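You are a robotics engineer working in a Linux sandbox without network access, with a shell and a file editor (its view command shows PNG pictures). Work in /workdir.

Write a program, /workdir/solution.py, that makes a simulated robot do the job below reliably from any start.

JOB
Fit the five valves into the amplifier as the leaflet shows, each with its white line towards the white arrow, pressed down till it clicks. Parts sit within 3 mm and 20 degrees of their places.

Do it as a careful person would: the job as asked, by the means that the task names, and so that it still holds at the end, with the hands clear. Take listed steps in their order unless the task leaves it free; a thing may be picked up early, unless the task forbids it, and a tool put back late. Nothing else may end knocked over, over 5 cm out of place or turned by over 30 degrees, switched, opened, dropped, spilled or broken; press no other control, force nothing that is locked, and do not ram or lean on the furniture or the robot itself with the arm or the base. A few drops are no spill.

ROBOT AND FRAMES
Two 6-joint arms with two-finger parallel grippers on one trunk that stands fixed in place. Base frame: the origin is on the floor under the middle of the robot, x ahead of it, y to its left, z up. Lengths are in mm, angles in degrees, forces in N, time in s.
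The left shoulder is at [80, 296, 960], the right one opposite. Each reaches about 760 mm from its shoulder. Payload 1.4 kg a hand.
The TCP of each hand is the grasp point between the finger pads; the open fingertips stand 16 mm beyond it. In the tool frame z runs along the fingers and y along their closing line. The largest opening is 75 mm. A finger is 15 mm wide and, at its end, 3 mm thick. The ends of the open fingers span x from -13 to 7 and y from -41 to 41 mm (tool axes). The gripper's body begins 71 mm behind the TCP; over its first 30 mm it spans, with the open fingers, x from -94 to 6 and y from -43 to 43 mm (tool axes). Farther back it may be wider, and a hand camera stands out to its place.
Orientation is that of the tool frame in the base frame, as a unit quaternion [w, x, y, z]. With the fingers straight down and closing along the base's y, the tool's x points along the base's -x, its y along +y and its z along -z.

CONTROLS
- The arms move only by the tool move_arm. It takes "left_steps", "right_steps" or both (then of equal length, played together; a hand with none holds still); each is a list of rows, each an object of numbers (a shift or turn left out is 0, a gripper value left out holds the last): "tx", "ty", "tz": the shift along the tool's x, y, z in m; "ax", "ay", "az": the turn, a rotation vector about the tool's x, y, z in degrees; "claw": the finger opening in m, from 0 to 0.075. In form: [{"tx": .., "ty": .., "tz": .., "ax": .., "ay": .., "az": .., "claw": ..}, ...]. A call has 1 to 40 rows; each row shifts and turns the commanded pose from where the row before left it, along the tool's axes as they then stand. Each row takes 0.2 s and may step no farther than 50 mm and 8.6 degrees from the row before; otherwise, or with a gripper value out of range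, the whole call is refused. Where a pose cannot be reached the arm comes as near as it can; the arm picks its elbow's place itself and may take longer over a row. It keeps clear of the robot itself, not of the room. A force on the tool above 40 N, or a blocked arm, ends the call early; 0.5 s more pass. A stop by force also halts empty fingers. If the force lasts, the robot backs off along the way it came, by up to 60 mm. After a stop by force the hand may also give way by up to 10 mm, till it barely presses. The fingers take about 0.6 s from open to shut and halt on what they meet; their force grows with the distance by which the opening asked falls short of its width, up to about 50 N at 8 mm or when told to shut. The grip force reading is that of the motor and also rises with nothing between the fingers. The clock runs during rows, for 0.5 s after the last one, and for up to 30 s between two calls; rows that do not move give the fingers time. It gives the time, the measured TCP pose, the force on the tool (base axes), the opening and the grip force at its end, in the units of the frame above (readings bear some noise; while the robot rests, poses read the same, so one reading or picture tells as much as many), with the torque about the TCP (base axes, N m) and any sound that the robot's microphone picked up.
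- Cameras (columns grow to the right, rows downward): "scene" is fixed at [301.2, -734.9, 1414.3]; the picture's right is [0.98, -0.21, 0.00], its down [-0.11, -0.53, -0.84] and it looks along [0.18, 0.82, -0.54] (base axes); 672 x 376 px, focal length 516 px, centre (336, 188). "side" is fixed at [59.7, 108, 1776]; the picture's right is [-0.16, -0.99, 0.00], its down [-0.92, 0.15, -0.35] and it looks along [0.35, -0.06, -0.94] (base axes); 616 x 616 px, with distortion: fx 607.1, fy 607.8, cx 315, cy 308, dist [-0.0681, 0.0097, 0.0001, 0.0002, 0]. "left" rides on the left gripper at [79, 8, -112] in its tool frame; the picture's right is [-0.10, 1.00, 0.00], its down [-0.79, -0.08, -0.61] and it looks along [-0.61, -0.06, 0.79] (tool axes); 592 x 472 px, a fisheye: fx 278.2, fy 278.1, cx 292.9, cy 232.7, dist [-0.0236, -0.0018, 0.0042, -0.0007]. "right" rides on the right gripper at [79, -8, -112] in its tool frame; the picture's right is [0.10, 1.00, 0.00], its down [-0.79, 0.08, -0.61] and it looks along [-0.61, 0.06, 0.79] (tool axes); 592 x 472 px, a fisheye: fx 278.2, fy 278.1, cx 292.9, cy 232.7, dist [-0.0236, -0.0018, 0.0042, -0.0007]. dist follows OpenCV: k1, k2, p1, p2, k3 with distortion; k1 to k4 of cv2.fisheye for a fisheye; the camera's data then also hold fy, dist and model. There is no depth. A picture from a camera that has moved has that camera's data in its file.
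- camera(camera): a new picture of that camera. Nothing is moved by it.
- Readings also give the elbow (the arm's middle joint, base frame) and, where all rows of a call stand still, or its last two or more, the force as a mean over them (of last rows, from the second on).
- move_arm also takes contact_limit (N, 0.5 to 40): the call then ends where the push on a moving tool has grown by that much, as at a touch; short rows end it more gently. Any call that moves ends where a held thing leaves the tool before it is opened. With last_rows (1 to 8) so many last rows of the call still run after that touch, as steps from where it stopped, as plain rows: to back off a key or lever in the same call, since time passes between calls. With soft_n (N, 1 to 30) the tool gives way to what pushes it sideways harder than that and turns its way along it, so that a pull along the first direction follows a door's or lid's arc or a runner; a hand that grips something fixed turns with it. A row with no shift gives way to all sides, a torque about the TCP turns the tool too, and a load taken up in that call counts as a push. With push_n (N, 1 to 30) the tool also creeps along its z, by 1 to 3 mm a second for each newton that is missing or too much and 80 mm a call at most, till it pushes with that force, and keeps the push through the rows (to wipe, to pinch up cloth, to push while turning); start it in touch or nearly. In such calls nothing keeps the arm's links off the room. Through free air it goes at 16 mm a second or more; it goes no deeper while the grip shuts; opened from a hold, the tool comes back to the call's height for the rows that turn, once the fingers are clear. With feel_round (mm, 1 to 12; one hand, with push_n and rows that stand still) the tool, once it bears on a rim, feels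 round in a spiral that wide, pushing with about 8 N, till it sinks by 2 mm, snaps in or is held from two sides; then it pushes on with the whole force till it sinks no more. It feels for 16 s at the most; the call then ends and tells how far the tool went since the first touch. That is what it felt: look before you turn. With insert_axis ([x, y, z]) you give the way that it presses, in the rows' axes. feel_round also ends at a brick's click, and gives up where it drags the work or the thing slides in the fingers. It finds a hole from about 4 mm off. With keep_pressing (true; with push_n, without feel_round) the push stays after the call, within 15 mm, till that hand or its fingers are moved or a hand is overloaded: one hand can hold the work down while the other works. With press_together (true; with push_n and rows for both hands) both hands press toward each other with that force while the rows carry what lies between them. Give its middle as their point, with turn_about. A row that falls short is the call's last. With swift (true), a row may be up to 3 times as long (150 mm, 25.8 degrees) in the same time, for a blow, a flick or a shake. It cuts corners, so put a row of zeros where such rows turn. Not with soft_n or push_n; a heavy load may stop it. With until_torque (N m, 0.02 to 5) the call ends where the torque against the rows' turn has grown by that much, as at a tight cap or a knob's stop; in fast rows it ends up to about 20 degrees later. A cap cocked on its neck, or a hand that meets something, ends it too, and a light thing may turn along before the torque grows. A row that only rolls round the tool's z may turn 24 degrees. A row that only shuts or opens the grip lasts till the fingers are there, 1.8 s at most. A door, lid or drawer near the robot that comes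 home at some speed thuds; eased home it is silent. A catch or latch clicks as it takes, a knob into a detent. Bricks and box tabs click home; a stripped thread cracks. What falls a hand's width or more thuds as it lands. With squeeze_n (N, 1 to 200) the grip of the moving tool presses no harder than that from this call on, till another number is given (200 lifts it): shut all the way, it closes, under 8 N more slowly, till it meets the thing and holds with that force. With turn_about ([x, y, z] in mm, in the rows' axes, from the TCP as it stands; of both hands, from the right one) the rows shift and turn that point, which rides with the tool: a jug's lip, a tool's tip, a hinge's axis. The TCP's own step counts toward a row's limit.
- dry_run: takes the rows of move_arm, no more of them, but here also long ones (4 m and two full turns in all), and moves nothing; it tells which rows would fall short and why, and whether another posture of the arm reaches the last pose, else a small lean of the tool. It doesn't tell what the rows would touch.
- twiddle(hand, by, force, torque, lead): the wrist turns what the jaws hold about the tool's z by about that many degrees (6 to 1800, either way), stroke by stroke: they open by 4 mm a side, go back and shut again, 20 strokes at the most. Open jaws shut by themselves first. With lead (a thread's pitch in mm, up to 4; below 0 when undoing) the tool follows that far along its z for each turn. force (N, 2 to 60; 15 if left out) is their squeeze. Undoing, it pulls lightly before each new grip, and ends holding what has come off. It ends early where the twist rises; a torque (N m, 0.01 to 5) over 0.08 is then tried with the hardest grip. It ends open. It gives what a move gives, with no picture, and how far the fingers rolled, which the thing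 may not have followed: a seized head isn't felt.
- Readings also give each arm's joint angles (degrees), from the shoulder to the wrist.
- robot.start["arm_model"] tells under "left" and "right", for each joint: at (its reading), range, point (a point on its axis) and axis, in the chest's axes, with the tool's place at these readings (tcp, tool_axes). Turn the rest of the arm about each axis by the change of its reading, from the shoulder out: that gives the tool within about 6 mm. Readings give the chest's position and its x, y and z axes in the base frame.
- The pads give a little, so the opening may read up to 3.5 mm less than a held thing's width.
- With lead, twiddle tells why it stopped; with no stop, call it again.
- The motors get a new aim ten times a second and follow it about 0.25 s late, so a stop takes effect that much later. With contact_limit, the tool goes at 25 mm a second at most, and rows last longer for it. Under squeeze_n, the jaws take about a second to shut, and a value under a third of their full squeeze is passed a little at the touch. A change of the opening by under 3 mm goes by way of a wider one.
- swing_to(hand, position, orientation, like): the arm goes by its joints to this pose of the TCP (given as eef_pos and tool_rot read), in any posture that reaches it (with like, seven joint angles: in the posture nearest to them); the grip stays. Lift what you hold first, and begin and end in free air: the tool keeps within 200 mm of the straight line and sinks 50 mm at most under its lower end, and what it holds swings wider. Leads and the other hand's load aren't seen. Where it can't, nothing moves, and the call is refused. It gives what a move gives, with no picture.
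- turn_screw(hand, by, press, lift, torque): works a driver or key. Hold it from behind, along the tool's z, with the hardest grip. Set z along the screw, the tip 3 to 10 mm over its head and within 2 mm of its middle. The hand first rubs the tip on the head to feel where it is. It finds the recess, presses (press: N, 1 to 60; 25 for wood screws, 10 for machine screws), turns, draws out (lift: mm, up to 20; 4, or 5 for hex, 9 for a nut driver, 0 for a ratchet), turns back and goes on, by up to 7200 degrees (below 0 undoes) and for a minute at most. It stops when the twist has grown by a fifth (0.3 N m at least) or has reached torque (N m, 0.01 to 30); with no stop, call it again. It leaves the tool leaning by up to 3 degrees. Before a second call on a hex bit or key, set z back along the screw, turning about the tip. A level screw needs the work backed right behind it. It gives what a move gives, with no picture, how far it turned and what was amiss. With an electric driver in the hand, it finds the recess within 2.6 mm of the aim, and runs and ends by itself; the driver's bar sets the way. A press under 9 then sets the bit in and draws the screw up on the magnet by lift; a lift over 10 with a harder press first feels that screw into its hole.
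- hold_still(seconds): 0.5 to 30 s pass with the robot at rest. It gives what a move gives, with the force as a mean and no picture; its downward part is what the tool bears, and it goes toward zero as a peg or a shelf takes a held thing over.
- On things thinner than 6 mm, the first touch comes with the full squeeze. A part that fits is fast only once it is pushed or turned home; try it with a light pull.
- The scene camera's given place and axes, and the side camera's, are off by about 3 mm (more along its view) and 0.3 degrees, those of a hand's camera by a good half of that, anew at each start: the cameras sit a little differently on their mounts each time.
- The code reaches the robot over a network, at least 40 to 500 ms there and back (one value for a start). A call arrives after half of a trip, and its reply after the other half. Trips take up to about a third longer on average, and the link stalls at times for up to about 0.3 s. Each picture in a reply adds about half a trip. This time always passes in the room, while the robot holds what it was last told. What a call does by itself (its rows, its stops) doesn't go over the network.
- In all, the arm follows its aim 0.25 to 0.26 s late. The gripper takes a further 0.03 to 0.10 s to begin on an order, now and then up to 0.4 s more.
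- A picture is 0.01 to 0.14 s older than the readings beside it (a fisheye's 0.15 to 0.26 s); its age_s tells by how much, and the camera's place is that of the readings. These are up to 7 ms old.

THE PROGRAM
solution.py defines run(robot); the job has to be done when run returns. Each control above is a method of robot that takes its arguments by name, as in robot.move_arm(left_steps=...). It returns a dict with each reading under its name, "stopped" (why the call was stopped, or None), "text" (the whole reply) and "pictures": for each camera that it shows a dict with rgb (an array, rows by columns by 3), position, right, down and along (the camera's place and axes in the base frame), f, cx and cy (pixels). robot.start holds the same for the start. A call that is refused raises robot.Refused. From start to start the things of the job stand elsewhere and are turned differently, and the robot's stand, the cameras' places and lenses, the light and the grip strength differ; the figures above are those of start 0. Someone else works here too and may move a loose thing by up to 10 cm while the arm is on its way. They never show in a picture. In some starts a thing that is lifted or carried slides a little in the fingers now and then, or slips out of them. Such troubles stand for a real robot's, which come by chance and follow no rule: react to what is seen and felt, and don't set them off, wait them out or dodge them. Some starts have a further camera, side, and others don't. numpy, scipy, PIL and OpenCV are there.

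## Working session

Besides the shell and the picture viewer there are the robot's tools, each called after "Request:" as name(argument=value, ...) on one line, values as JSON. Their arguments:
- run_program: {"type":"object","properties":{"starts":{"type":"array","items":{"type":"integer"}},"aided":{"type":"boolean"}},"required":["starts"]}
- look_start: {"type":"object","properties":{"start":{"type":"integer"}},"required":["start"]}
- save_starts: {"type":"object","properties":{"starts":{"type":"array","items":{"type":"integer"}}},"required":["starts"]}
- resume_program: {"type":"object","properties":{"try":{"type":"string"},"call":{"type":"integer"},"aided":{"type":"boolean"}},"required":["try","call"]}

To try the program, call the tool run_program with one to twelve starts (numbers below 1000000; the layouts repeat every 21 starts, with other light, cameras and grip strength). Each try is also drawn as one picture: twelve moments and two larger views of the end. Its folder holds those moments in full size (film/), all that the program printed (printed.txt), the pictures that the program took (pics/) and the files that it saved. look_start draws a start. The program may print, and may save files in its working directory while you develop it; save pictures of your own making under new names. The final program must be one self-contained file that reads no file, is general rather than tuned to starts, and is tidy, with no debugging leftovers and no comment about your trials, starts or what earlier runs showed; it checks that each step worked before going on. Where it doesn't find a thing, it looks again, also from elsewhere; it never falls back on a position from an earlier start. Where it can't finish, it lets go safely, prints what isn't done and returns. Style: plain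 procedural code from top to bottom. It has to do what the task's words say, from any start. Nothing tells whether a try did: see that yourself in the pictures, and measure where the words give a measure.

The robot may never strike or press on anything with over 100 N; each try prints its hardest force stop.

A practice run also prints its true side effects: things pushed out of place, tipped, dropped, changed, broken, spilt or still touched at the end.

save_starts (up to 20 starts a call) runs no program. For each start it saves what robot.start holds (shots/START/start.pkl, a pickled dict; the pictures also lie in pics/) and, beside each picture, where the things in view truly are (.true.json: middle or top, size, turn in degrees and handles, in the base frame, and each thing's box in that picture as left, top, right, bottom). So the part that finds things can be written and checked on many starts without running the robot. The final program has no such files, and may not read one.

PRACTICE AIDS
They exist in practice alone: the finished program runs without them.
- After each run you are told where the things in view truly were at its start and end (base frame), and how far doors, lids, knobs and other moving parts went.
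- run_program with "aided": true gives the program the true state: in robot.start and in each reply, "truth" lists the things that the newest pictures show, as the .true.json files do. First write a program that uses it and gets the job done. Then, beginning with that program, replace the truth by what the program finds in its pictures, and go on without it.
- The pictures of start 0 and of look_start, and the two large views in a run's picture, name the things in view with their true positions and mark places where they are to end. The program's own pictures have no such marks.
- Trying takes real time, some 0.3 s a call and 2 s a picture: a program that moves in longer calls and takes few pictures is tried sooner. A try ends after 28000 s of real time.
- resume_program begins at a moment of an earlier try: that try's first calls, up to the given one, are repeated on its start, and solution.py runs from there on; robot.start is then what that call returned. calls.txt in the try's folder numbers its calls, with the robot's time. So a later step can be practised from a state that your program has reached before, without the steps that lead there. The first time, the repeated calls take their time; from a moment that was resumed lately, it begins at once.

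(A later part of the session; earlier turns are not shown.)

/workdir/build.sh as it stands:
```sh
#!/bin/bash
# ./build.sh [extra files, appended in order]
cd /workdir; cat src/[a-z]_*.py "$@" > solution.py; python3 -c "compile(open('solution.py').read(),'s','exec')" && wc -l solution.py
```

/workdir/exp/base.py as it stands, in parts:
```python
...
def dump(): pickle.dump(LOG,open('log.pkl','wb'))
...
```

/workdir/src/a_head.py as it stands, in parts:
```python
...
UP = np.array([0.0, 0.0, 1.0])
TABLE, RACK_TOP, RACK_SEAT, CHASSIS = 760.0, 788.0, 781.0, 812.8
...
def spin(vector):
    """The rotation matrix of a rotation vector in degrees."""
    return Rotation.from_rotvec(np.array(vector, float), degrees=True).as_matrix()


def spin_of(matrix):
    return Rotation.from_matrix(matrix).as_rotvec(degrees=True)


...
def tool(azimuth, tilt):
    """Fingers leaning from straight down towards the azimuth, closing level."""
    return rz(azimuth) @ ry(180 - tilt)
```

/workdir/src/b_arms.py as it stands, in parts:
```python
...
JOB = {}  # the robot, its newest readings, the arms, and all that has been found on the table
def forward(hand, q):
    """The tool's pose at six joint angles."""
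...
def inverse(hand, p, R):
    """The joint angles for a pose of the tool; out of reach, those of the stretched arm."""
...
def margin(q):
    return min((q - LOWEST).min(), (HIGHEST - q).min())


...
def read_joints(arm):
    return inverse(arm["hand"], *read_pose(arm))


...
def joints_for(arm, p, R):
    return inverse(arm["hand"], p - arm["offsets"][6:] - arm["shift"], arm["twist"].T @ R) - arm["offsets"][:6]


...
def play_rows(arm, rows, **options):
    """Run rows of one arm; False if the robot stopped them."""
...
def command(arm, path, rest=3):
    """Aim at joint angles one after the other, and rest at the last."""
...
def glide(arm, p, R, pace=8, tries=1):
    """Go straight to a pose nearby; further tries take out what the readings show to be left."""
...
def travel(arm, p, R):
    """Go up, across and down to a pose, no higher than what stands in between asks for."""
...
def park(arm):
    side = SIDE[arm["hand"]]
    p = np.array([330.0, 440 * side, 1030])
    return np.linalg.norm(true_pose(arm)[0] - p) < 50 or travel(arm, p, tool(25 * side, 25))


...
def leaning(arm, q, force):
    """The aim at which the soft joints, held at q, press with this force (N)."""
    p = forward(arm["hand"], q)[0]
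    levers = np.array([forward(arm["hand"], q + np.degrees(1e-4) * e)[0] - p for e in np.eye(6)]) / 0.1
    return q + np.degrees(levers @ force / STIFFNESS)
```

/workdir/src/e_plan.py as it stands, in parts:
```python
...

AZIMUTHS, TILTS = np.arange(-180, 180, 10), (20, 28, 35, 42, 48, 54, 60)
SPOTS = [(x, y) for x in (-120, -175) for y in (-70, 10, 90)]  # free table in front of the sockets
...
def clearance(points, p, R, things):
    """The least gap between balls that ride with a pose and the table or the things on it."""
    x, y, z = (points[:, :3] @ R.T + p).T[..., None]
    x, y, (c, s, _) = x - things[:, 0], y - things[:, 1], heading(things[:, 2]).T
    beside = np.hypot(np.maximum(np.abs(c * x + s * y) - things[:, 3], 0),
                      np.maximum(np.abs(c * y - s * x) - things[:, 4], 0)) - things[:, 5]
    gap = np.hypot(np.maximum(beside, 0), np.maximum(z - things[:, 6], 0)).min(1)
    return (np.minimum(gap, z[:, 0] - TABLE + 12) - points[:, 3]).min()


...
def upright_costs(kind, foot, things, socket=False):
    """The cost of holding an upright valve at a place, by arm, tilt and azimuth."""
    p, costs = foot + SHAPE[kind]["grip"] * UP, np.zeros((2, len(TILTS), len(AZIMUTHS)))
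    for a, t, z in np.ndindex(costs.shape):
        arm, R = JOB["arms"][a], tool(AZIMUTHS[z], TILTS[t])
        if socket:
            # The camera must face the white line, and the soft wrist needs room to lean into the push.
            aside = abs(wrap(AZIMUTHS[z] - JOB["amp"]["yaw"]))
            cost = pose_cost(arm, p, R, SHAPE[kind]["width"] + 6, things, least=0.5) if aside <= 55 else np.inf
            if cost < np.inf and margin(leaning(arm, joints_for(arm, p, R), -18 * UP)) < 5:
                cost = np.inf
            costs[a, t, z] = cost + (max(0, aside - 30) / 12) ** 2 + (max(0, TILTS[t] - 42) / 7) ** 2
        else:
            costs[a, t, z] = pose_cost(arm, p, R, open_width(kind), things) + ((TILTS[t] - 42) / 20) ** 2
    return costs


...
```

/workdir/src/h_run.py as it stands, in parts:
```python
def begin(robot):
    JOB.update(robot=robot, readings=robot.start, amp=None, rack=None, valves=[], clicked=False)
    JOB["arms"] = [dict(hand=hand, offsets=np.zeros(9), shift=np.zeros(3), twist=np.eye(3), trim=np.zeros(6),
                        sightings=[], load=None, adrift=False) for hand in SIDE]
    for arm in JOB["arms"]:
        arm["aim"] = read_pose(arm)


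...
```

```bash
cd /workdir && python3 - <<'E'
s=open('src/e_plan.py').read()
s=s.replace("return (np.minimum(gap, z[:, 0] - TABLE + 12) - points[:, 3]).min()","return min((gap - points[:, 3]).min(), 6 + 3 * (z[:, 0] - points[:, 3] - TABLE).min())")
s=s.replace('''            if cost < np.inf and margin(leaning(arm, joints_for(arm, p, R), -18 * UP)) < 5:
                cost = np.inf
            costs[a, t, z] = cost + (max(0, aside - 30) / 12) ** 2 + (max(0, TILTS[t] - 42) / 7) ** 2
''','''            if cost < np.inf:
                aim = leaning(arm, joints_for(arm, p, R), -15 * UP)
                bend = np.linalg.norm(spin_of(forward(arm["hand"], aim)[1] @ R.T))
                cost += (max(0, bend - 14) / 2) ** 2 + (max(0, aside - 30) / 10) ** 2 if margin(aim) > 8 else np.inf
            costs[a, t, z] = cost + (max(0, 32 - TILTS[t]) / 8) ** 2
''').replace("(20, 28, 35, 42, 48, 54, 60)","(20, 25, 30, 35, 40, 45, 50, 55, 60)")
open('src/e_plan.py','w').write(s)
E
(python3 mock.py 0 1 2 3 4 5 6 7 8 9 10 > /tmp/a.txt &  python3 mock.py 11 12 13 15 16 17 18 19 20 > /tmp/b.txt; wait); cat /tmp/a.txt /tmp/b.txt | tr -d '\n' | sed 's/cpu [0-9]*/&\n/g; s/ c0//g; s/   / /g'
```

```text
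0 (550, -150) views 5 R[az0 t40 > V1 az-29 t40 gap14 bend14] L[az-30 t45 > V2 az-4 t45 gap7 bend19] R[az140 t35 > V3 az-42 t35 gap16 bend12] L[az11 t26 > [-175 53] az-90 t26] R[az-90 t30 c2 > [-120  -70] az-50 t62] R[az-40 t30 > V4 az10 t30 gap12 bend14] R[az140 t30 > V5 az-53 t30 gap12 bend11] robot 344 calls 158 margin 5 cpu 201
 (550, -100) views 5 R[az-10 t45 > V1 az-35 t45 gap14 bend13] L[az-20 t40 > V2 az10 t40 gap12 bend16] R[az140 t40 c1 > V3 az-45 t40 gap16 bend12] R[az100 t60 c1 > V4 az-53 t60 gap2 bend13] L[az-80 t40 > [-175  -70] az-80 t40] R[az-40 t30 > V5 az10 t30 gap8 bend14] robot 316 calls 143 margin 5 cpu 142
 (600, -50) views 5 L[az50 t45 > V1 az29 t45 gap15 bend15] L[az-20 t40 > V2 az14 t40 gap13 bend16] L[az-70 t40 > [-120  -70] az-40 t40] R[az-40 t50 > V3 az-31 t50 gap19 bend16] L[az-60 t40 > [-120  -70] az-60 t40] R[az10 t30 > V4 az12 t30 gap12 bend15] L[az-100 t40 > [-175 10] az30 t40] R[az-40 t25 > V5 az6 t25 gap5 bend13] robot 392 calls 179 margin 5 cpu 183
 (650, -100) views 5 L[az50 t60 > V1 az18 t60 gap18 bend21] L[az-20 t35 > [-120 10] az-20 t35] R[az-10 t40 > V2 az13 t40 gap13 bend19] R[az20 t40 > V3 az44 t40 gap16 bend18] L[az-30 t40 > [-120 10] az-30 t40] R[az90 t35 > V4 az7 t35 gap11 bend17] L[az-80 t40 > [-175 10] az-80 t40] R[az90 t30 > V5 az15 t30 gap5 bend15] robot 380 calls 179 margin 5 cpu 154
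 (550, -150) views 5 R[az-10 t40 > V1 az-30 t40 gap14 bend13] L[az-80 t40 > [-175  -70] az-80 t40] R[az-20 t30 > V2 az15 t30 gap12 bend15] L[az70 t40 > [-120 90] az10 t40] R[az-40 t35 > V3 az-32 t35 gap16 bend13] L[az-70 t40 > [-120 10] az-70 t40] R[az-30 t30 > V4 az10 t30 gap12 bend14] L[az-80 t40 > [-175  -70] az-80 t40] R[az-10 t30 > V5 az11 t30 gap7 bend14] robot 436 calls 200 margin 5 cpu 185
 (550, -150) views 5 R[az20 t30 > V1 az-9 t30 gap16 bend14] L[az-30 t45 > V2 az-4 t45 gap7 bend19] R[az-40 t30 > V3 az-14 t30 gap19 bend13] L[az-70 t40 > [-120 10] az-70 t40] R[az10 t30 > V4 az5 t30 gap10 bend14] L[az20 t18 > [-128  116] az-150 t18] L[az-150 t30 > [-175  -70] az-60 t54] R[az-50 t30 > V5 az10 t30 gap8 bend14] robot 394 calls 180 margin 5 cpu 186
 (600, -50) views 5 L[az50 t45 > V1 az29 t45 gap15 bend15] L[az-20 t40 > V2 az14 t40 gap13 bend16] L[az-70 t40 > [-120  -70] az-60 t40] R[az-40 t50 > V3 az-29 t50 gap19 bend16] L[az-92 t2 > [-141  -17] az-40 t2] R[az140 t30 c2 > [-120  -70] az-50 t62] R[az-40 t30 > V4 az10 t30 gap12 bend15] L[az-70 t40 > [-175  -70] az-70 t40] R[az-50 t25 > V5 az12 t25 gap7 bend13] robot 428 calls 196 margin 5 cpu 187
 (550, -150) views 5 R[az-10 t40 > V1 az-35 t40 gap13 bend13] L[az-90 t40 > [-175  -70] az-90 t40] R[az-20 t30 > V2 az10 t30 gap12 bend15] R[az20 t35 > V3 az-30 t35 gap17 bend13] L[az-70 t40 > [-120 10] az-20 t40] R[az-50 t30 > V4 az10 t30 gap12 bend14] L[az-80 t40 > [-175  -70] az-80 t40] R[az80 t30 > V5 az9 t30 gap8 bend14] robot 382 calls 179 margin 5 cpu 208
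 (550, -150) views 5 R[az-10 t35 > V1 az-23 t35 gap14 bend13] L[az-40 t45 > V2 az2 t45 gap9 bend18] L[az-60 t40 > [-175 90] az-130 t40] R[az110 t35 > V3 az-32 t35 gap16 bend13] L[az-80 t40 > [-120 10] az-80 t40] R[az0 t30 > V4 az7 t30 gap11 bend14] R[az120 t30 > V5 az-41 t30 gap8 bend12] robot 349 calls 160 margin 5 cpu 169
 (550, -100) views 5 L[az50 t45 > V1 az25 t45 gap16 bend15] L[az-20 t40 > V2 az10 t40 gap12 bend16] R[az10 t30 c2 > V3 az36 t30 gap16 bend15] L[az-80 t40 > [-120  -70] az-60 t40] R[az-50 t30 > V4 az12 t30 gap12 bend15] L[az-80 t40 > [-175  -70] az-80 t40] R[az30 t30 > V5 az10 t30 gap8 bend14] robot 356 calls 162 margin 5 cpu 1410
 (650, -150) views 5 R[az-10 t60 > V1 az-35 t60 gap16 bend18] L[az-20 t40 > [-120 90] az-20 t40] R[az-20 t35 > V2 az10 t35 gap12 bend17] L[az-90 t40 > [-175 10] az-20 t40] R[az-40 t45 > V3 az-33 t45 gap18 bend17] L[az-80 t40 > [-175 10] az-30 t40] R[az-50 t30 > V4 az6 t30 gap10 bend15] L[az-40 t40 > [-175 10] az-40 t40] R[az60 t30 > V5 az10 t30 gap8 bend15] robot 446 calls 211 margin 5 cpu 1511
 (650, -150) views 5 R[az10 t45 c3 > V1 az-15 t45 gap18 bend18] L[az-90 t40 > [-175 10] az-90 t40] R[az-20 t35 > V2 az10 t35 gap12 bend17] R[az40 t60 c1 > V3 az-35 t60 gap21 bend19] L[az-80 t40 > [-175 90] az-80 t40] R[az100 t30 > V4 az7 t30 gap11 bend16] R[az100 t40 > V5 az-40 t40 gap4 bend16] robot 332 calls 159 margin 5 cpu 1912
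 (550, -150) views 5 R[az0 t40 > V1 az-27 t40 gap15 bend14] L[az-30 t45 > V2 az-2 t45 gap7 bend18] L[az-80 t40 > [-120 90] az-120 t40] R[az80 t35 > V3 az-31 t35 gap16 bend13] L[az-80 t40 > [-175 10] az-80 t40] R[az100 t30 > V4 az10 t30 gap12 bend14] R[az100 t30 > V5 az-40 t30 gap7 bend12] robot 338 calls 159 margin 5 cpu 1513
 (550, -150) views 5 R[az-10 t40 > V1 az-30 t40 gap14 bend13] L[az-40 t45 > [-120  -70] az-40 t45] R[az-20 t30 > V2 az15 t30 gap12 bend15] L[az-80 t40 > [-175 90] az-130 t40] R[az100 t35 > V3 az-34 t35 gap16 bend13] L[az-80 t40 > [-175 90] az-130 t40] R[az80 t30 > V4 az8 t30 gap11 bend14] L[az-90 t40 > [-175  -70] az-90 t40] R[az50 t30 > V5 az9 t30 gap8 bend14] robot 439 calls 201 margin 5 cpu 2015
 (650, -150) views 5 L[az-40 t40 > [-120 10] az-40 t40] R[az-10 t60 > V1 az-33 t60 gap16 bend18] L[az-90 t40 > [-120 90] az-70 t40] R[az0 t35 > V2 az12 t35 gap13 bend17] R[az50 t35 > V3 az26 t35 gap17 bend17] L[az-100 t40 > [-175 10] az-30 t40] R[az-50 t30 > V4 az8 t30 gap11 bend16] R[az110 t35 > [-175  -70] az-70 t35] R[az-40 t30 > V5 az5 t30 gap5 bend15] robot 420 calls 198 margin 5 cpu 1616
 (550, -100) views 5 L[az50 t45 > V1 az35 t45 gap14 bend13] L[az-30 t40 > V2 az10 t40 gap12 bend16] R[az-20 t40 > V3 az-42 t40 gap16 bend12] R[az60 t35 > V4 az-27 t35 gap3 bend14] L[az-80 t40 > [-175  -70] az-80 t40] R[az20 t30 > V5 az10 t30 gap8 bend14] robot 305 calls 142 margin 5 cpu 1217
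 (550, -150) views 5 R[az30 t30 > V1 az17 t30 gap15 bend15] L[az-40 t45 > V2 az2 t45 gap9 bend18] L[az-100 t40 > [-175  -70] az-30 t40] R[az-50 t35 > V3 az-27 t35 gap17 bend14] L[az-40 t40 > [-120 90] az-120 t40] R[az100 t30 > V4 az6 t30 gap10 bend14] L[az-110 t40 > [-175  -70] az-60 t40] R[az-50 t30 > V5 az6 t30 gap6 bend14] robot 390 calls 181 margin 5 cpu 1818
 (650, -150) views 5 R[az20 t40 > V1 az6 t40 gap17 bend19] L[az-80 t40 > [-175 10] az-70 t40] R[az-20 t35 > V2 az11 t35 gap12 bend17] L[az-70 t40 > [-175 10] az-70 t40] R[az90 t45 > V3 az-34 t45 gap18 bend16] L[az-10 t40 > [-175 10] az-70 t40] R[az90 t30 > V4 az12 t30 gap12 bend16] L[az-100 t40 > [-175 10] az-20 t40] R[az-50 t30 > V5 az11 t30 gap7 bend15] robot 436 calls 200 margin 5 cpu 1719
 (550, -100) views 5 L[az60 t35 > V1 az21 t35 gap15 bend13] L[az-20 t35 c1 > V2 az-4 t35 gap6 bend16] R[az120 t35 > V3 az-33 t35 gap16 bend13] L[az30 t40 > [-175 10] az-130 t40] R[az110 t30 > V4 az8 t30 gap11 bend14] L[az-80 t40 > [-175  -70] az-80 t40] R[az-40 t30 > V5 az10 t30 gap8 bend14] robot 355 calls 163 margin 5 cpu 1720
 (550, -150) views 5 R[az-10 t35 > V1 az-35 t35 gap13 bend12] L[az-30 t45 > V2 az0 t45 gap8 bend18] L[az-60 t40 > [-120 10] az-60 t40] R[az80 t35 > V3 az-27 t35 gap17 bend14] L[az-30 t40 > [-175 90] az-130 t40] R[az110 t30 > V4 az14 t30 gap11 bend14] L[az-110 t40 > [-175  -70] az-30 t40] R[az-50 t30 > V5 az15 t30 gap5 bend14] robot 389 calls 180 margin 5 cpu 19
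```

```bash
cd /workdir && ./build.sh exp/aid.py exp/dbg.py
```

```text
1099 solution.py
```

Request:
run_program(starts=[63,66,79], aided=true)

```text
start 63: the program ran to its end; ended at 123 s after 61 calls; force stops 0; side effects: none; picture: runs/015_start63/film.png
truly, at the start (base frame, mm): small preamp valve middle [401.0, 137.0, 809.0], turned -61.0 degrees; small preamp valve middle [394.0, 247.0, 809.0], turned -116.0 degrees; brown based power valve middle [315.0, 124.0, 803.0], turned 92.0 degrees; brown based power valve middle [598.0, 198.0, 776.0], turned 101.0 degrees; tall rectifier valve middle [344.0, 37.0, 814.0], turned 103.0 degrees; valve rack middle [443.0, 198.0, 774.0], turned -86.0 degrees; valve amplifier middle [550.0, -150.0, 815.0], turned -90.0 degrees; memory stick middle [595.0, 335.0, 764.0], turned 70.0 degrees; computer mouse middle [147.0, 593.0, 783.0], turned 8.0 degrees
truly, at the end (base frame, mm): small preamp valve middle [401.0, 137.0, 809.0], turned -61.0 degrees; small preamp valve middle [394.0, 247.0, 809.0], turned -116.0 degrees; brown based power valve middle [315.0, 124.0, 803.0], turned 92.0 degrees; brown based power valve middle [598.0, 198.0, 776.0], turned 101.0 degrees; tall rectifier valve middle [344.0, 37.0, 814.0], turned 103.0 degrees; valve rack middle [443.0, 198.0, 774.0], turned -86.0 degrees; memory stick middle [595.0, 335.0, 764.0], turned 70.0 degrees; valve amplifier middle [550.0, -150.0, 815.0], turned -90.0 degrees; guitar pick middle [680.0, 399.0, 760.0], turned 0.0 degrees; guitar pick middle [755.0, 319.0, 764.0], turned 0.0 degrees; pick tin middle [770.0, 320.0, 772.0], turned 0.0 degrees; guitar pick middle [726.0, 387.0, 760.0], turned 70.0 degrees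; guitar pick middle [785.0, 321.0, 764.0], turned -180.0 degrees; amplifier leaflet middle [775.0, -90.0, 893.0], turned -90.0 degrees; guitar pick middle [771.0, 401.0, 760.0], turned 140.0 degrees
truly, parts that move: mouse button slides from 0 (shut) to 1 (open) mm: -0 at the start, -0 to -0 on the way, -0 at the end; scroll wheel turns from 0 (shut) to 360 (open) degrees: 0 at the start, 0 to 0 on the way, 0 at the end; drive pedal footswitch slides from 0 (shut) to 2 (open) mm: -0 at the start, -0 to -0 on the way, -0 at the end; drive gain knob turns from 0 (shut) to 270 (open) degrees: 135 at the start, 135 to 135 on the way, 135 at the end; drive tone knob turns from 0 (shut) to 270 (open) degrees: 135 at the start, 135 to 135 on the way, 135 at the end; echo pedal footswitch slides from 0 (shut) to 2 (open) mm: -0 at the start, -0 to -0 on the way, -0 at the end; echo time knob turns from 0 (shut) to 270 (open) degrees: 135 at the start, 135 to 135 on the way, 135 at the end; echo mix knob turns from 0 (shut) to 270 (open) degrees: 135 at the start, 135 to 135 on the way, 135 at the end
Not done 0

start 66: the program ran to its end; ended at 736 s after 374 calls; force stops 0; side effects: valve pre is still touched; picture: runs/015_start66/film.png
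truly, at the start (base frame, mm): small preamp valve middle [543.0, 177.0, 809.0], turned -58.0 degrees; small preamp valve middle [529.0, 287.0, 809.0], turned -113.0 degrees; brown based power valve middle [661.0, 334.0, 803.0], turned -7.0 degrees; brown based power valve middle [422.0, 190.0, 803.0], turned -114.0 degrees; tall rectifier valve middle [469.0, 311.0, 814.0], turned -15.0 degrees; drive pedal footswitch middle [694.0, -315.0, 806.0], slid to -0.0 (shut 0.0, open 2.0); echo pedal footswitch middle [694.0, -435.0, 806.0], slid to -0.0 (shut 0.0, open 2.0); valve amplifier middle [650.0, -100.0, 815.0], turned -90.0 degrees; drive pedal middle [730.0, -315.0, 778.0], turned -90.0 degrees; echo pedal middle [730.0, -435.0, 778.0], turned -90.0 degrees; valve rack middle [581.0, 241.0, 774.0], turned -83.0 degrees; drive gain knob middle [766.0, -298.0, 803.0], turned to 135.0 degrees (shut 0.0, open 270.0); drive tone knob middle [766.0, -332.0, 803.0], turned to 135.0 degrees (shut 0.0, open 270.0); echo time knob middle [766.0, -418.0, 803.0], turned to 135.0 degrees (shut 0.0, open 270.0); echo mix knob middle [766.0, -452.0, 803.0], turned to 135.0 degrees (shut 0.0, open 270.0); patch lead plug middle [799.0, -331.0, 778.0], turned -90.0 degrees
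truly, at the end (base frame, mm): small preamp valve middle [563.0, 31.0, 837.0], turned -79.0 degrees; small preamp valve middle [529.0, 287.0, 809.0], turned -113.0 degrees; brown based power valve middle [661.0, 334.0, 803.0], turned -7.0 degrees; brown based power valve middle [422.0, 190.0, 803.0], turned -114.0 degrees; tall rectifier valve middle [469.0, 311.0, 814.0], turned -15.0 degrees; valve amplifier middle [650.0, -100.0, 815.0], turned -90.0 degrees; valve rack middle [581.0, 241.0, 774.0], turned -83.0 degrees; amplifier leaflet middle [875.0, -40.0, 893.0], turned -90.0 degrees; drive pedal footswitch middle [694.0, -315.0, 806.0], slid to -0.0 (shut 0.0, open 2.0); memory stick middle [695.0, 385.0, 764.0], turned 70.0 degrees; drive gain knob middle [766.0, -298.0, 803.0], turned to 135.0 degrees (shut 0.0, open 270.0); drive pedal middle [730.0, -315.0, 778.0], turned -90.0 degrees; drive tone knob middle [766.0, -332.0, 803.0], turned to 135.0 degrees (shut 0.0, open 270.0); top pedestal drawer middle [673.0, -220.0, 503.0], slid to 0.0 (shut 0.0, open 455.0); echo pedal footswitch middle [694.0, -435.0, 806.0], slid to -0.0 (shut 0.0, open 2.0); patch lead plug middle [799.0, -331.0, 778.0], turned -90.0 degrees
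truly, parts that move: drive pedal footswitch slides from 0 (shut) to 2 (open) mm: -0 at the start, -0 to -0 on the way, -0 at the end; echo pedal footswitch slides from 0 (shut) to 2 (open) mm: -0 at the start, -0 to -0 on the way, -0 at the end; drive gain knob turns from 0 (shut) to 270 (open) degrees: 135 at the start, 135 to 135 on the way, 135 at the end; drive tone knob turns from 0 (shut) to 270 (open) degrees: 135 at the start, 135 to 135 on the way, 135 at the end; echo time knob turns from 0 (shut) to 270 (open) degrees: 135 at the start, 135 to 135 on the way, 135 at the end; echo mix knob turns from 0 (shut) to 270 (open) degrees: 135 at the start, 135 to 135 on the way, 135 at the end; mouse button slides from 0 (shut) to 1 (open) mm: -0 at the start, -0 to -0 on the way, -0 at the end; scroll wheel turns from 0 (shut) to 360 (open) degrees: 0 at the start, 0 to 0 on the way, 0 at the end
Not done 0

start 79: the program ran to its end; ended at 662 s after 374 calls; force stops 0; side effects: none; picture: runs/015_start79/film.png
truly, at the start (base frame, mm): small preamp valve middle [426.0, 185.0, 809.0], turned -75.0 degrees; small preamp valve middle [445.0, 293.0, 809.0], turned -130.0 degrees; brown based power valve middle [334.0, 233.0, 803.0], turned -3.0 degrees; brown based power valve middle [448.0, 70.0, 803.0], turned -68.0 degrees; tall rectifier valve middle [560.0, 109.0, 814.0], turned -80.0 degrees; valve rack middle [481.0, 234.0, 774.0], turned -100.0 degrees; valve amplifier middle [550.0, -100.0, 815.0], turned -90.0 degrees; memory stick middle [595.0, 385.0, 764.0], turned 70.0 degrees
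truly, at the end (base frame, mm): small preamp valve middle [529.0, 0.0, 842.0], turned -88.0 degrees; small preamp valve middle [527.0, -42.0, 841.0], turned -90.0 degrees; brown based power valve middle [527.0, -144.0, 857.0], turned -90.0 degrees; brown based power valve middle [527.0, -92.0, 857.0], turned -90.0 degrees; tall rectifier valve middle [527.0, -197.0, 867.0], turned -90.0 degrees; echo pedal footswitch middle [594.0, -435.0, 806.0], slid to -0.0 (shut 0.0, open 2.0); valve rack middle [481.0, 234.0, 774.0], turned -100.0 degrees; computer mouse middle [147.0, 643.0, 783.0], turned 8.0 degrees; drive pedal footswitch middle [594.0, -315.0, 806.0], slid to -0.0 (shut 0.0, open 2.0); memory stick middle [595.0, 385.0, 764.0], turned 70.0 degrees; echo pedal middle [630.0, -435.0, 778.0], turned -90.0 degrees; echo mix knob middle [666.0, -452.0, 803.0], turned to 135.0 degrees (shut 0.0, open 270.0); echo time knob middle [666.0, -418.0, 803.0], turned to 135.0 degrees (shut 0.0, open 270.0); drive pedal middle [630.0, -315.0, 778.0], turned -90.0 degrees; drive tone knob middle [666.0, -332.0, 803.0], turned to 135.0 degrees (shut 0.0, open 270.0); drive gain knob middle [666.0, -298.0, 803.0], turned to 135.0 degrees (shut 0.0, open 270.0)
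truly, parts that move: drive pedal footswitch slides from 0 (shut) to 2 (open) mm: -0 at the start, -0 to -0 on the way, -0 at the end; drive gain knob turns from 0 (shut) to 270 (open) degrees: 135 at the start, 135 to 135 on the way, 135 at the end; drive tone knob turns from 0 (shut) to 270 (open) degrees: 135 at the start, 135 to 135 on the way, 135 at the end; echo pedal footswitch slides from 0 (shut) to 2 (open) mm: -0 at the start, -0 to -0 on the way, -0 at the end; echo time knob turns from 0 (shut) to 270 (open) degrees: 135 at the start, 135 to 135 on the way, 135 at the end; echo mix knob turns from 0 (shut) to 270 (open) degrees: 135 at the start, 135 to 135 on the way, 135 at the end; top pedestal drawer slides from 0 (shut) to 455 (open) mm: 0 at the start, 0 to 0 on the way, 0 at the end
```

```bash
cd /workdir && cut -c1-200 runs/015_start79/log.txt | head -90; tail -3 runs/015_start79/log.txt
```

```text
   0.0  find_amp
   8.9   pic 0 r [ 500.7 -121.3  988.3] reg60 q0.75 s1.00 [-2.   1.7  1.7] [-0.8 -1.   0.6]
  19.9   pic 1 r [ 458.6 -132.3  924.1] reg60 q0.66 s1.00 [-2.6  1.2  3.2] [-0.3 -0.2  0. ]
  26.1   pic 2 r [458.1 -83.1 947.1] reg35 q0.69 s1.00 [-0.3 -1.5 -0.5] [-0.3 -0.3  0.2]
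  40.7   pic 3 l [463.1  -4.9 960.2] reg60 q0.64 s1.00 [ 4.2  1.6 -1.2] [ 0.9  2.6 -1.2]
  46.4   pic 4 l [480.5  12.1 920.5] reg60 q0.60 s1.00 [-0.7  2.4  1.3] [ 0.1 -0.2 -0. ]
  52.0   pic 5 l [430.6 -29.3 938.2] reg35 q0.67 s1.00 [-0.2 -0.2 -0.2] [0.3 0.6 0. ]
  52.0  survey 0
  57.2   pic 6 l [443.7 164.5 985.9] 
  61.2   pic 7 l [439.  308.9 985.8] 
  65.9   pic 8 l [280.1 358.1 990.5] 
  72.5   pic 9 l [277.9 110.1 987.9] 
  86.9   pic 10 r [295.6 -94.7 995.3] reg35 q0.67 s0.98 [0.8 2.1 4.2] [-0.1  0.3  0.2]
  86.9   [('rectifier', array([555.3, 109.4, 760. ])), ('power', array([443.6,  69.6, 759.5])), ('power', array([328.4, 231.7, 759.5])), ('small', array([439. , 292.5, 781. ])), ('small', array([420.8
  86.9  advance ('small', array([420.8, 184.4, 781. ])) 0
  86.9   plan ('small', array([420.8, 184.4, 781. ])) ..
  86.9   plan -> [0.0, 'left', 'az40/t40', None]
 104.2   pic 11 l [381.5 154.4 901.1] reg35 q0.65 s0.35 [-5.9 -4.7  4.8] [0.  0.7 0.6]
 104.2   see [416.5 185.3 785.2] [ 0.7 -1.2 57.3] 0.42 vs truth [-3.8 -0.1  4.2] 0
 104.2   plan ('small', array([416.5, 185.3, 785.2])) ..
 104.2   plan -> [0.0, 'left', 'az40/t40', None]
 104.2   pick_up left ('small', array([416.5, 185.3, 785.2])) az40/t40
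 110.5    pic 12 l [416.5 182.7 843. ] reg15 q0.00 s0.00 [0. 0. 0.] [0. 0. 0.]
 110.5    see [415.7 181.9 786.5] [-1.  -1.8 57.3] 0.52 vs truth [-5.4 -3.8  5.4] 0
 114.1    pic 13 l [414.  182.1 837.8] reg15 q0.00 s0.00 [0. 0. 0.] [0. 0. 0.]
 114.1    see [414.8 180.  785.9] [-0.3 -1.7 57.3] 0.46 vs truth [-6.  -5.6  4.9] 0
 117.6    pic 14 l [409.2 180.3 829.3] reg15 q0.00 s0.00 [0. 0. 0.] [0. 0. 0.]
 117.6    see [414.2 179.7 785. ] [ 0.9 -1.2 57.3] 0.38 vs truth [-6.  -5.7  4. ] 0
 120.9    pic 15 l [413.4 178.1 830.9] reg15 q0.00 s0.00 [0. 0. 0.] [0. 0. 0.]
 120.9    see [416.1 182.7 785.2] [-0.3 -2.1 57.3] 0.41 vs truth [-4.7 -3.1  4.2] 0
 124.3    pic 16 l [415.  182.1 831.3] reg15 q0.00 s0.00 [0. 0. 0.] [0. 0. 0.]
 124.3    see [415.1 181.9 785.3] [ 0.3 -1.8 57.3] 0.4 vs truth [-5.4 -3.8  4.3] 0
 134.7    pic 17 l [413.9 182.  860.8] reg15 q0.00 s0.00 [0. 0. 0.] [0. 0. 0.]
 134.7    load foot-seat [-110.8  181.8   -7.1] axis [ 3.  -2.2] 0.23 grasp [31.2 -0.6 36.3] [-38.1  -1.7 -42.8] err [-3.9 -3.1  4.9] T -74.0 1 808.0 w 19.5
 134.7   plan_carry left ..
 134.7   plan_carry -> [0, '[-1.  -0.1  0. ]']
 134.7   insert left 0
 141.6    centre_over left [524.1   1.  820. ] [-1. -0.  0.]
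 141.6     pic 18 l [525.4   3.5 894.9] reg35 q0.69 s0.70 [-0.9 -0.3 -2. ] [-0.   0.3  0.1]
 141.6     load foot-seat [ 5.4  0.9 26.8] axis [-0.7  2.7] 0.28 grasp [29.7 -1.4 38.1] [-38.3   0.5 -42.6] err [-0.6 -0.9 -1.2] T -88.0 3 848.0 w 19.5
 145.4     pic 19 l [521.4   1.9 877.7] reg15 q0.66 s0.75 [-0.   0.3 -1.8] [ 0.   0.1 -0.1]
 145.4     load foot-seat [ 1.9  1.1 10.2] axis [-2.2  0.5] 0.25 grasp [28.4 -1.8 38.3] [-36.8   1.6 -43.9] err [ 0.2 -0.7 -0.8] T -90.0 1 831.0 w 19.5
 149.2     pic 20 l [523.5  -4.2 876.9] reg15 q0.68 s0.77 [0.2 0.1 1.2] [ 0. -0.  0.]
 149.2     load foot-seat [ 3.3 -5.8  9.4] axis [-1.7  1.4] 0.23 grasp [28.1 -2.4 38.4] [-36.2   2.3 -44.3] err [-0.3 -0.1 -0.7] T -90.0 1 830.0 w 19.5
 152.8     pic 21 l [518.8  -1.2 870.4] reg15 q0.66 s0.77 [-0.2 -0.5  0.1] [-0.1 -0.   0. ]
 152.8     load foot-seat [-3.4 -1.4  2.9] axis [ 1.  -0.1] 0.26 grasp [28.4 -2.  38.1] [-36.7   1.9 -43.9] err [-0.7 -0.4 -1.1] T -90.0 3 823.0 w 19.5
 156.3     pic 22 l [520.5  -0.5 865. ] reg15 q0.64 s0.77 [-0.1  0.6 -1.4] [ 0.1  0.  -0. ]
 156.3     load foot-seat [ 1.6 -1.1 -1.7] axis [-3.7  0.2] 0.22 grasp [26.1 -3.3 38.9] [-34.1   3.7 -45.9] err [ 0.1  0.  -0.8] T -90.0 1 818.0 w 19.5
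 160.0     pic 23 l [518.9  -2.2 871.6] reg15 q0.68 s0.77 [-1.3 -3.3  1.4] [-0.2 -0.1 -0.3]
 160.0     load foot-seat [-3.9 -2.   4.3] axis [ 0.7 -1.5] 0.24 grasp [26.8 -2.4 39. ] [-34.2   1.9 -45.9] err [-0.2 -0.6 -0.7] T -90.0 4 824.0 w 19.5
 163.5     pic 24 l [521.2   1.2 866. ] reg15 q0.63 s0.77 [-0.5  0.2 -1.3] [ 0.1  0.2 -0.1]
 163.5     load foot-seat [-0.2  0.7 -1.5] axis [-0.1 -0.4] 0.2 grasp [26.2 -2.3 39.7] [-33.9   1.7 -46.2] err [ 0.  -0.5 -0.5] T -89.0 4 819.0 w 19.5
 170.5    press 3 [ 1.1 -1.  -7.4] [-0.4 -0.1  0.1] [-1.6, 2.0, -0.5]
 172.2    press 6 [ 0.3 -2.  -9.6] [-0.6 -0.1 -0.1] [3.8, -4.8, 6.1]
 172.2    pic 25 l [522.8   1.1 865.6] reg15 q0.65 s0.80 [1.8 1.8 2.1] [ 0.  -0.4  0.4]
 172.2    load foot-seat [ 2.5 -0.8 -1.6] axis [-2.1  1.8] 0.22 grasp [25.6 -3.4 39.6] [-33.1   3.7 -46.6] err [-0.3  0.  -0.6] T -90.0 3 818.0 w 19.5
 176.4    centre_over left [524.1   1.  820. ] [-1. -0.  0.]
 176.4     pic 26 l [521.1   3.5 885.6] reg15 q0.68 s0.78 [ 0.7  0.7 -0.5] [-0.1  0.1  0.1]
 176.4     load foot-seat [-1.3  1.7 18.1] axis [-0.5  0.5] 0.28 grasp [27.2 -2.8 38.8] [-33.8   2.4 -46.2] err [-0.2 -0.   0.1] T -90.0 4 838.0 w 19.5
 180.1     pic 27 l [524.4   1.2 878.8] reg15 q0.66 s0.77 [-0.3 -0.1 -0.3] [-0.1  0.1 -0.1]
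 180.1     load foot-seat [ 2.6  0.1 11.6] axis [-0.2  0.5] 0.24 grasp [26.4 -2.8 39.2] [-34.    2.7 -46. ] err [-0.2 -0.7 -0.4] T -90.0 4 831.0 w 19.5
 183.6     pic 28 l [519.9   2.7 866.9] reg15 q0.63 s0.78 [-0.2  0.3 -1.2] [0.1 0.1 0.1]
 183.6     load foot-seat [-3.1  3.  -0.6] axis [ 1.2 -1.4] 0.23 grasp [26.9 -2.3 39.2] [-34.4   1.9 -45.8] err [-0.2 -0.6 -0.6] T -90.0 5 819.0 w 19.5
 187.3     pic 29 l [520.6  -0.4 866.5] reg15 q0.63 s0.80 [-0.2  0.5 -0.2] [ 0.2 -0.1 -0.1]
 187.3     load foot-seat [-0.  -1.7 -0.4] axis [-2.3  0.8] 0.22 grasp [25.4 -3.2 39.5] [-32.6   3.5 -47. ] err [ 0.2 -0.3 -0.4] T -91.0 4 819.0 w 19.5
 191.1     pic 30 l [518.   -0.5 871. ] reg15 q0.65 s0.79 [-0.7 -3.3  2.2] [-0.3 -0.1 -0.2]
 191.1     load foot-seat [-6.9 -0.5  3.7] axis [ 2.4 -1.4] 0.22 grasp [27.1 -2.1 38.8] [-33.8   1.8 -46.2] err [-0.4 -0.2 -0.4] T -90.0 7 822.0 w 19.5
 194.8     pic 31 l [523.4   1.6 865.5] reg15 q0.64 s0.77 [-1.   0.3 -1.6] [ 0.2  0.1 -0.2]
 194.8     load foot-seat [ 2.3 -0.6 -1.6] axis [-1.3  1.9] 0.21 grasp [25.9 -3.7 39.3] [-33.3   3.9 -46.5] err [-0.1 -0.7 -0.6] T -90.0 4 818.0 w 19.5
 198.4     pic 32 l [525.4   1.4 866.1] reg15 q0.68 s0.77 [2.  2.2 1.1] [-0.1 -0.1  0.3]
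 198.4     load foot-seat [ 3.4  1.  -1.5] axis [ 0.3 -0.3] 0.2 grasp [25.9 -3.2 39.9] [-33.4   3.  -46.4] err [-0.2 -0.2 -0.5] T -89.0 5 818.0 w 19.5
 205.6    press 3 [-0.4 -0.3 -1.3] [ 0.1  0.1 -0.3] [2.4, -1.4, 4.2]
 207.3    press 6 [-0.5 -0.5 -4. ] [ 0.1  0.2 -0.5] [3.4, -1.5, 5.9]
 207.3    pic 33 l [524.6   0.7 863.5] reg15 q0.65 s0.77 [0.5 0.8 0.7] [ 0.1 -0.2  0.2]
 207.3    load foot-seat [ 3.3 -0.5 -2.9] axis [-1.   0.8] 0.2 grasp [25.5 -3.5 38.8] [-33.4   3.8 -46.4] err [ 0.1 -0.1  0.1] T -88.0 6 816.0 w 19.6
 209.6    press 9 [-1.   0.2 -6.4] [ 0.   0.1 -0.3] [-0.9, 1.5, 6.4]
 209.6    HEARD snap
 211.3    press 12 [-1.5  0.1 -8.4] [-0.2  0.  -0.3] [5.2, -4.3, 12.8]
 212.9    let_go left 31.6
 217.9  advance ('small', array([439. , 292.5, 781. ])) 1
 217.9   plan ('small', array([439. , 292.5, 781. ])) ..
 217.9   plan -> [0.8, 'left', 'az-30/t40', None]
 227.8   pic 34 l [402.  312.5 892.6] 
 227.8   see [438.9 293.2 779.5] [-0.4  0.6 57.3] 0.43 vs truth [-0.7  0.9 -1.5] 0
 227.8   plan ('small', array([438.9, 293.2, 779.5])) ..
 227.8   plan -> [0.8, 'left', 'az-30/t40', None]
 227.8   pick_up left ('small', array([438.9, 293.2, 779.5])) az-30/t40
 234.1    pic 35 l [436.3 296.5 839.8] 
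 234.1    see [440.6 291.4 778.2] [-0.7  1.5 57.3] 0.46 vs truth [ 0.8 -0.6 -2.8] 0
 237.7    pic 36 l [439.4 291.  828.8] 
 648.6    press 18 [ -1.8  -0.3 -14. ] [-0.4  0.7  0.1] [-0.1, -0.5, 14.9]
 650.4    let_go right 52.8
 662.0  END real 716 [array([-0.8,  0.3, -0.2,  1.8, -1.1, -0.7,  1.9,  0.3,  1.9]), array([ 0.5,  0.6, -0.7, -0.5,  0.7, -1.2, -1.9, -0.3,  2.5])] {'xy': array([526.7, -98.1]), 'yaw': np.float64(0.42249157920947833), 'filled': 5}
```

```bash
cd /workdir && cut -c1-200 runs/015_start63/log.txt | tail -32
```

```text
  25.9   pic 2 r [ 447.3 -128.6  949.6] reg35 q0.75 s1.00 [-2.2 -1.2  1.5] [ 0.3 -0.2  0.3]
  40.1   pic 3 l [446.2 -38.7 954.2] reg60 q0.78 s1.00 [-3.6 12.2 -6.7] [2.  4.2 1.9]
  46.0   pic 4 l [477.  -32.3 927.3] reg60 q0.71 s1.00 [1.  2.4 2.3] [0.2 0.8 0.3]
  51.1   pic 5 l [427.2 -74.4 938.2] reg35 q0.76 s1.00 [ 1.1 -0.5 -0.2] [ 0.2  0.4 -0.1]
  51.1  survey 0
  55.9   pic 6 l [438.8 119.8 983.8] 
  59.6   pic 7 l [431.1 265.8 986.4] 
  64.3   pic 8 l [273.7 309.4 991. ] 
  70.2   pic 9 l [271.3  62.5 988.4] 
  84.2   pic 10 r [ 293.1 -146.   997.1] reg35 q0.59 s0.99 [0.9 0.2 4.9] [ 0.2 -0.   0.4]
  84.2   [('rectifier', array([335.3,  38.6, 760. ])), ('power', array([544.5, 194.1, 777.5])), ('power', array([305.1, 125.2, 759.5])), ('small', array([382.5, 249.2, 781. ])), ('small', array([390.9
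  84.2  advance ('small', array([390.9, 139.3, 781. ])) 0
  84.2   plan ('small', array([390.9, 139.3, 781. ])) ..
  84.2   plan -> [0.1, 'right', 'az0/t40', None]
  95.3   pic 11 r [309.1 137.7 906.3] reg35 q0.44 s1.00 [-39.    0.   14.2] [1.9 0.8 3.8]
  95.3   see [385.6 148.  780.8] [-0.1  0.8 57.3] 0.27 vs truth [-6.4  8.1 -0.2] 0
  95.3   plan ('small', array([385.6, 148. , 780.8])) ..
  95.3   plan -> [0.2, 'right', 'az0/t45', None]
  95.3   pick_up right ('small', array([385.6, 148. , 780.8])) az0/t45
 102.7    pic 12 r [382.5 151.4 843.6] reg15 q0.10 s0.99 [ 66.3 -32.8  21.5] [-1.4 10.2 -7.7]
 102.7    see [389.4 141.5 784.8] [ 0.3 -0.5 57.3] 0.35 vs truth [-2.5  1.   3.8] 0
 106.2    pic 13 r [389.  141.  835.2] reg15 q0.20 s0.99 [-152.2   -3.2   -0.9] [ 3.4 -3.6 17.1]
 106.2    see [392.5 144.6 788.9] [ 0.1 -1.4 57.3] 0.34 vs truth [0.6 3.5 7.9] 0
 109.4    pic 14 r [393.1 145.5 837.1] reg15 q0.24 s0.97 [-104.1    4.4    5.9] [ 1.3  1.2 12.6]
 109.4    see [392.7 144.5 797.7] [-0.3 -1.7 57.3] 0.37 vs truth [ 0.6  3.4 16.7] 0
 112.8    pic 15 r [392.8 145.1 845.7] reg15 q0.17 s0.98 [-13.3   2.4 -32.6] [-7.5 -6.  -0.2]
 112.8    see [390.8 144.7 797.6] [ 0.3 -1.6 57.3] 0.34 vs truth [-1.   3.6 16.6] 0
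 116.2    pic 16 r [388.7 143.6 843.1] reg15 q0.13 s0.99 [ -1.4  -5.2 -21.7] [-5.8 -5.6 -0.8]
 116.2    see [391.2 146.2 796.4] [ 0.7 -1.3 57.3] 0.35 vs truth [-0.4  5.2 15.3] 0
 122.6   pick_up -> False
 122.6  advance -> False
 122.6  END real 128 [array([-0.9,  0.2,  0.3,  3.6, -0.7,  1.4,  1.6,  0.1,  1.9]), array([ 0.2, -0.3, -0.1,  0.4, -0.8, -0.1, -1.6, -0.1,  5.2])] {'xy': array([ 522.2, -144.9]), 'yaw': np.float64(0.
```

```bash
cd /workdir && cat > exp/e9.py <<'E'


import pickle
def run(robot):
    begin(robot);arm=JOB['arms'][1];park(JOB['arms'][0]);L=[]
    p0,R0=np.array([450.,-150,950]),tool(10,32);travel(arm,p0,R0);q0=joints_for(arm,p0,R0)
    def log(tag,goal=None): L.append((tag,inverse('right',*arm['aim']),read_joints(arm),JOB['readings']['time_s'],goal))
    s=np.array([.4,1,-1,1,1,1])
    for k in list(range(0,9))+list(range(8,-9,-1))+list(range(-8,9)):
        command(arm,[q0+s*k*.3],rest=2);log('stair')
    for i in range(3):
        play_rows(arm,[{}]*5);log('wait')
    rnd=np.random.default_rng(1)
    for i in range(16):
        p=p0+rnd.normal(0,2,3);R=spin(rnd.normal(0,.7,3))@R0
        for j in range(3):
            glide(arm,p,R);log('glide',joints_for(arm,p,R))
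    pickle.dump(L,open('log.pkl','wb'))
E
./build.sh exp/e9.py
```

```text
990 solution.py
```

Request:
run_program(starts=[67,68])

```text
start 67: the program ran to its end; ended at 130 s after 98 calls; force stops 0; side effects: none; picture: runs/016_start67/film.png
truly, at the start (base frame, mm): small preamp valve middle [383.0, 136.0, 809.0], turned -70.0 degrees; small preamp valve middle [392.0, 246.0, 809.0], turned -125.0 degrees; brown based power valve middle [387.0, 312.0, 803.0], turned -130.0 degrees; brown based power valve middle [548.0, 225.0, 803.0], turned -38.0 degrees; tall rectifier valve middle [533.0, 300.0, 814.0], turned -111.0 degrees; valve rack middle [432.0, 190.0, 774.0], turned -95.0 degrees; valve amplifier middle [550.0, -150.0, 815.0], turned -90.0 degrees; memory stick middle [595.0, 335.0, 764.0], turned 70.0 degrees; computer mouse middle [147.0, 593.0, 783.0], turned 8.0 degrees; mouse button middle [135.0, 616.0, 794.0], slid to -0.0 (shut 0.0, open 1.0); scroll wheel middle [147.0, 629.0, 786.0], turned to 0.0 degrees (shut 0.0, open 360.0)
truly, at the end (base frame, mm): small preamp valve middle [383.0, 136.0, 809.0], turned -70.0 degrees; small preamp valve middle [392.0, 246.0, 809.0], turned -125.0 degrees; brown based power valve middle [387.0, 312.0, 803.0], turned -130.0 degrees; brown based power valve middle [548.0, 225.0, 803.0], turned -38.0 degrees; tall rectifier valve middle [533.0, 300.0, 814.0], turned -111.0 degrees; valve amplifier middle [550.0, -150.0, 815.0], turned -90.0 degrees; drive pedal footswitch middle [594.0, -365.0, 806.0], slid to -0.0 (shut 0.0, open 2.0); drive gain knob middle [666.0, -348.0, 803.0], turned to 135.0 degrees (shut 0.0, open 270.0); drive pedal middle [630.0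, -365.0, 778.0], turned -90.0 degrees; amplifier leaflet middle [775.0, -90.0, 893.0], turned -90.0 degrees; computer mouse middle [147.0, 593.0, 783.0], turned 8.0 degrees; drive tone knob middle [666.0, -382.0, 803.0], turned to 135.0 degrees (shut 0.0, open 270.0); mouse button middle [135.0, 616.0, 794.0], slid to -0.0 (shut 0.0, open 1.0); scroll wheel middle [147.0, 629.0, 786.0], turned to 0.0 degrees (shut 0.0, open 360.0); valve rack middle [432.0, 190.0, 774.0], turned -95.0 degrees; patch lead plug middle [699.0, -381.0, 778.0], turned -90.0 degrees
truly, parts that move: mouse button slides from 0 (shut) to 1 (open) mm: -0 at the start, -0 to -0 on the way, -0 at the end; scroll wheel turns from 0 (shut) to 360 (open) degrees: 0 at the start, 0 to 0 on the way, 0 at the end; down arrow key slides from 0 (shut) to 2 (open) mm: -0 at the start, -0 to -0 on the way, -0 at the end; drive pedal footswitch slides from 0 (shut) to 2 (open) mm: -0 at the start, -0 to -0 on the way, -0 at the end; drive gain knob turns from 0 (shut) to 270 (open) degrees: 135 at the start, 135 to 135 on the way, 135 at the end; drive tone knob turns from 0 (shut) to 270 (open) degrees: 135 at the start, 135 to 135 on the way, 135 at the end

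start 68: the program ran to its end; ended at 144 s after 98 calls; force stops 0; side effects: none; picture: runs/016_start68/film.png
truly, at the start (base frame, mm): small preamp valve middle [399.0, 86.0, 809.0], turned -61.0 degrees; small preamp valve middle [392.0, 196.0, 809.0], turned -116.0 degrees; brown based power valve middle [359.0, 27.0, 803.0], turned -116.0 degrees; brown based power valve middle [558.0, 258.0, 804.0], turned -85.0 degrees; tall rectifier valve middle [575.0, 225.0, 780.0], turned 110.0 degrees; computer mouse middle [147.0, 593.0, 783.0], turned 8.0 degrees; mouse button middle [135.0, 616.0, 794.0], slid to -0.0 (shut 0.0, open 1.0); scroll wheel middle [147.0, 629.0, 786.0], turned to 0.0 degrees (shut 0.0, open 360.0); forward arrow key middle [15.0, 564.0, 769.0], slid to -0.0 (shut 0.0, open 2.0); second shift key middle [7.0, 582.0, 770.0], slid to -0.0 (shut 0.0, open 2.0); down arrow key middle [-3.0, 563.0, 769.0], slid to -0.0 (shut 0.0, open 2.0); enter key middle [1.0, 600.0, 772.0], slid to -0.0 (shut 0.0, open 2.0); valve rack middle [441.0, 147.0, 774.0], turned -86.0 degrees; hash key middle [6.0, 618.0, 773.0], slid to -0.0 (shut 0.0, open 2.0); back arrow key middle [-21.0, 561.0, 769.0], slid to -0.0 (shut 0.0, open 2.0); up arrow key middle [-18.0, 580.0, 770.0], slid to -0.0 (shut 0.0, open 2.0)
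truly, at the end (base frame, mm): small preamp valve middle [399.0, 86.0, 809.0], turned -61.0 degrees; small preamp valve middle [392.0, 196.0, 809.0], turned -116.0 degrees; brown based power valve middle [359.0, 27.0, 803.0], turned -116.0 degrees; brown based power valve middle [558.0, 258.0, 804.0], turned -85.0 degrees; tall rectifier valve middle [575.0, 225.0, 780.0], turned 110.0 degrees; valve amplifier middle [550.0, -150.0, 815.0], turned -90.0 degrees; drive pedal footswitch middle [594.0, -365.0, 806.0], slid to -0.0 (shut 0.0, open 2.0); drive gain knob middle [666.0, -348.0, 803.0], turned to 135.0 degrees (shut 0.0, open 270.0); drive pedal middle [630.0, -365.0, 778.0], turned -90.0 degrees; computer mouse middle [147.0, 593.0, 783.0], turned 8.0 degrees; amplifier leaflet middle [775.0, -90.0, 893.0], turned -90.0 degrees; valve rack middle [441.0, 147.0, 774.0], turned -86.0 degrees; mouse button middle [135.0, 616.0, 794.0], slid to -0.0 (shut 0.0, open 1.0); drive tone knob middle [666.0, -382.0, 803.0], turned to 135.0 degrees (shut 0.0, open 270.0); scroll wheel middle [147.0, 629.0, 786.0], turned to 0.0 degrees (shut 0.0, open 360.0); memory stick middle [595.0, 335.0, 764.0], turned 70.0 degrees
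truly, parts that move: mouse button slides from 0 (shut) to 1 (open) mm: -0 at the start, -0 to -0 on the way, -0 at the end; scroll wheel turns from 0 (shut) to 360 (open) degrees: 0 at the start, 0 to 0 on the way, 0 at the end; forward arrow key slides from 0 (shut) to 2 (open) mm: -0 at the start, -0 to -0 on the way, -0 at the end; second shift key slides from 0 (shut) to 2 (open) mm: -0 at the start, -0 to -0 on the way, -0 at the end; down arrow key slides from 0 (shut) to 2 (open) mm: -0 at the start, -0 to -0 on the way, -0 at the end; enter key slides from 0 (shut) to 2 (open) mm: -0 at the start, -0 to -0 on the way, -0 at the end; hash key slides from 0 (shut) to 2 (open) mm: -0 at the start, -0 to -0 on the way, -0 at the end; back arrow key slides from 0 (shut) to 2 (open) mm: -0 at the start, -0 to -0 on the way, -0 at the end
```

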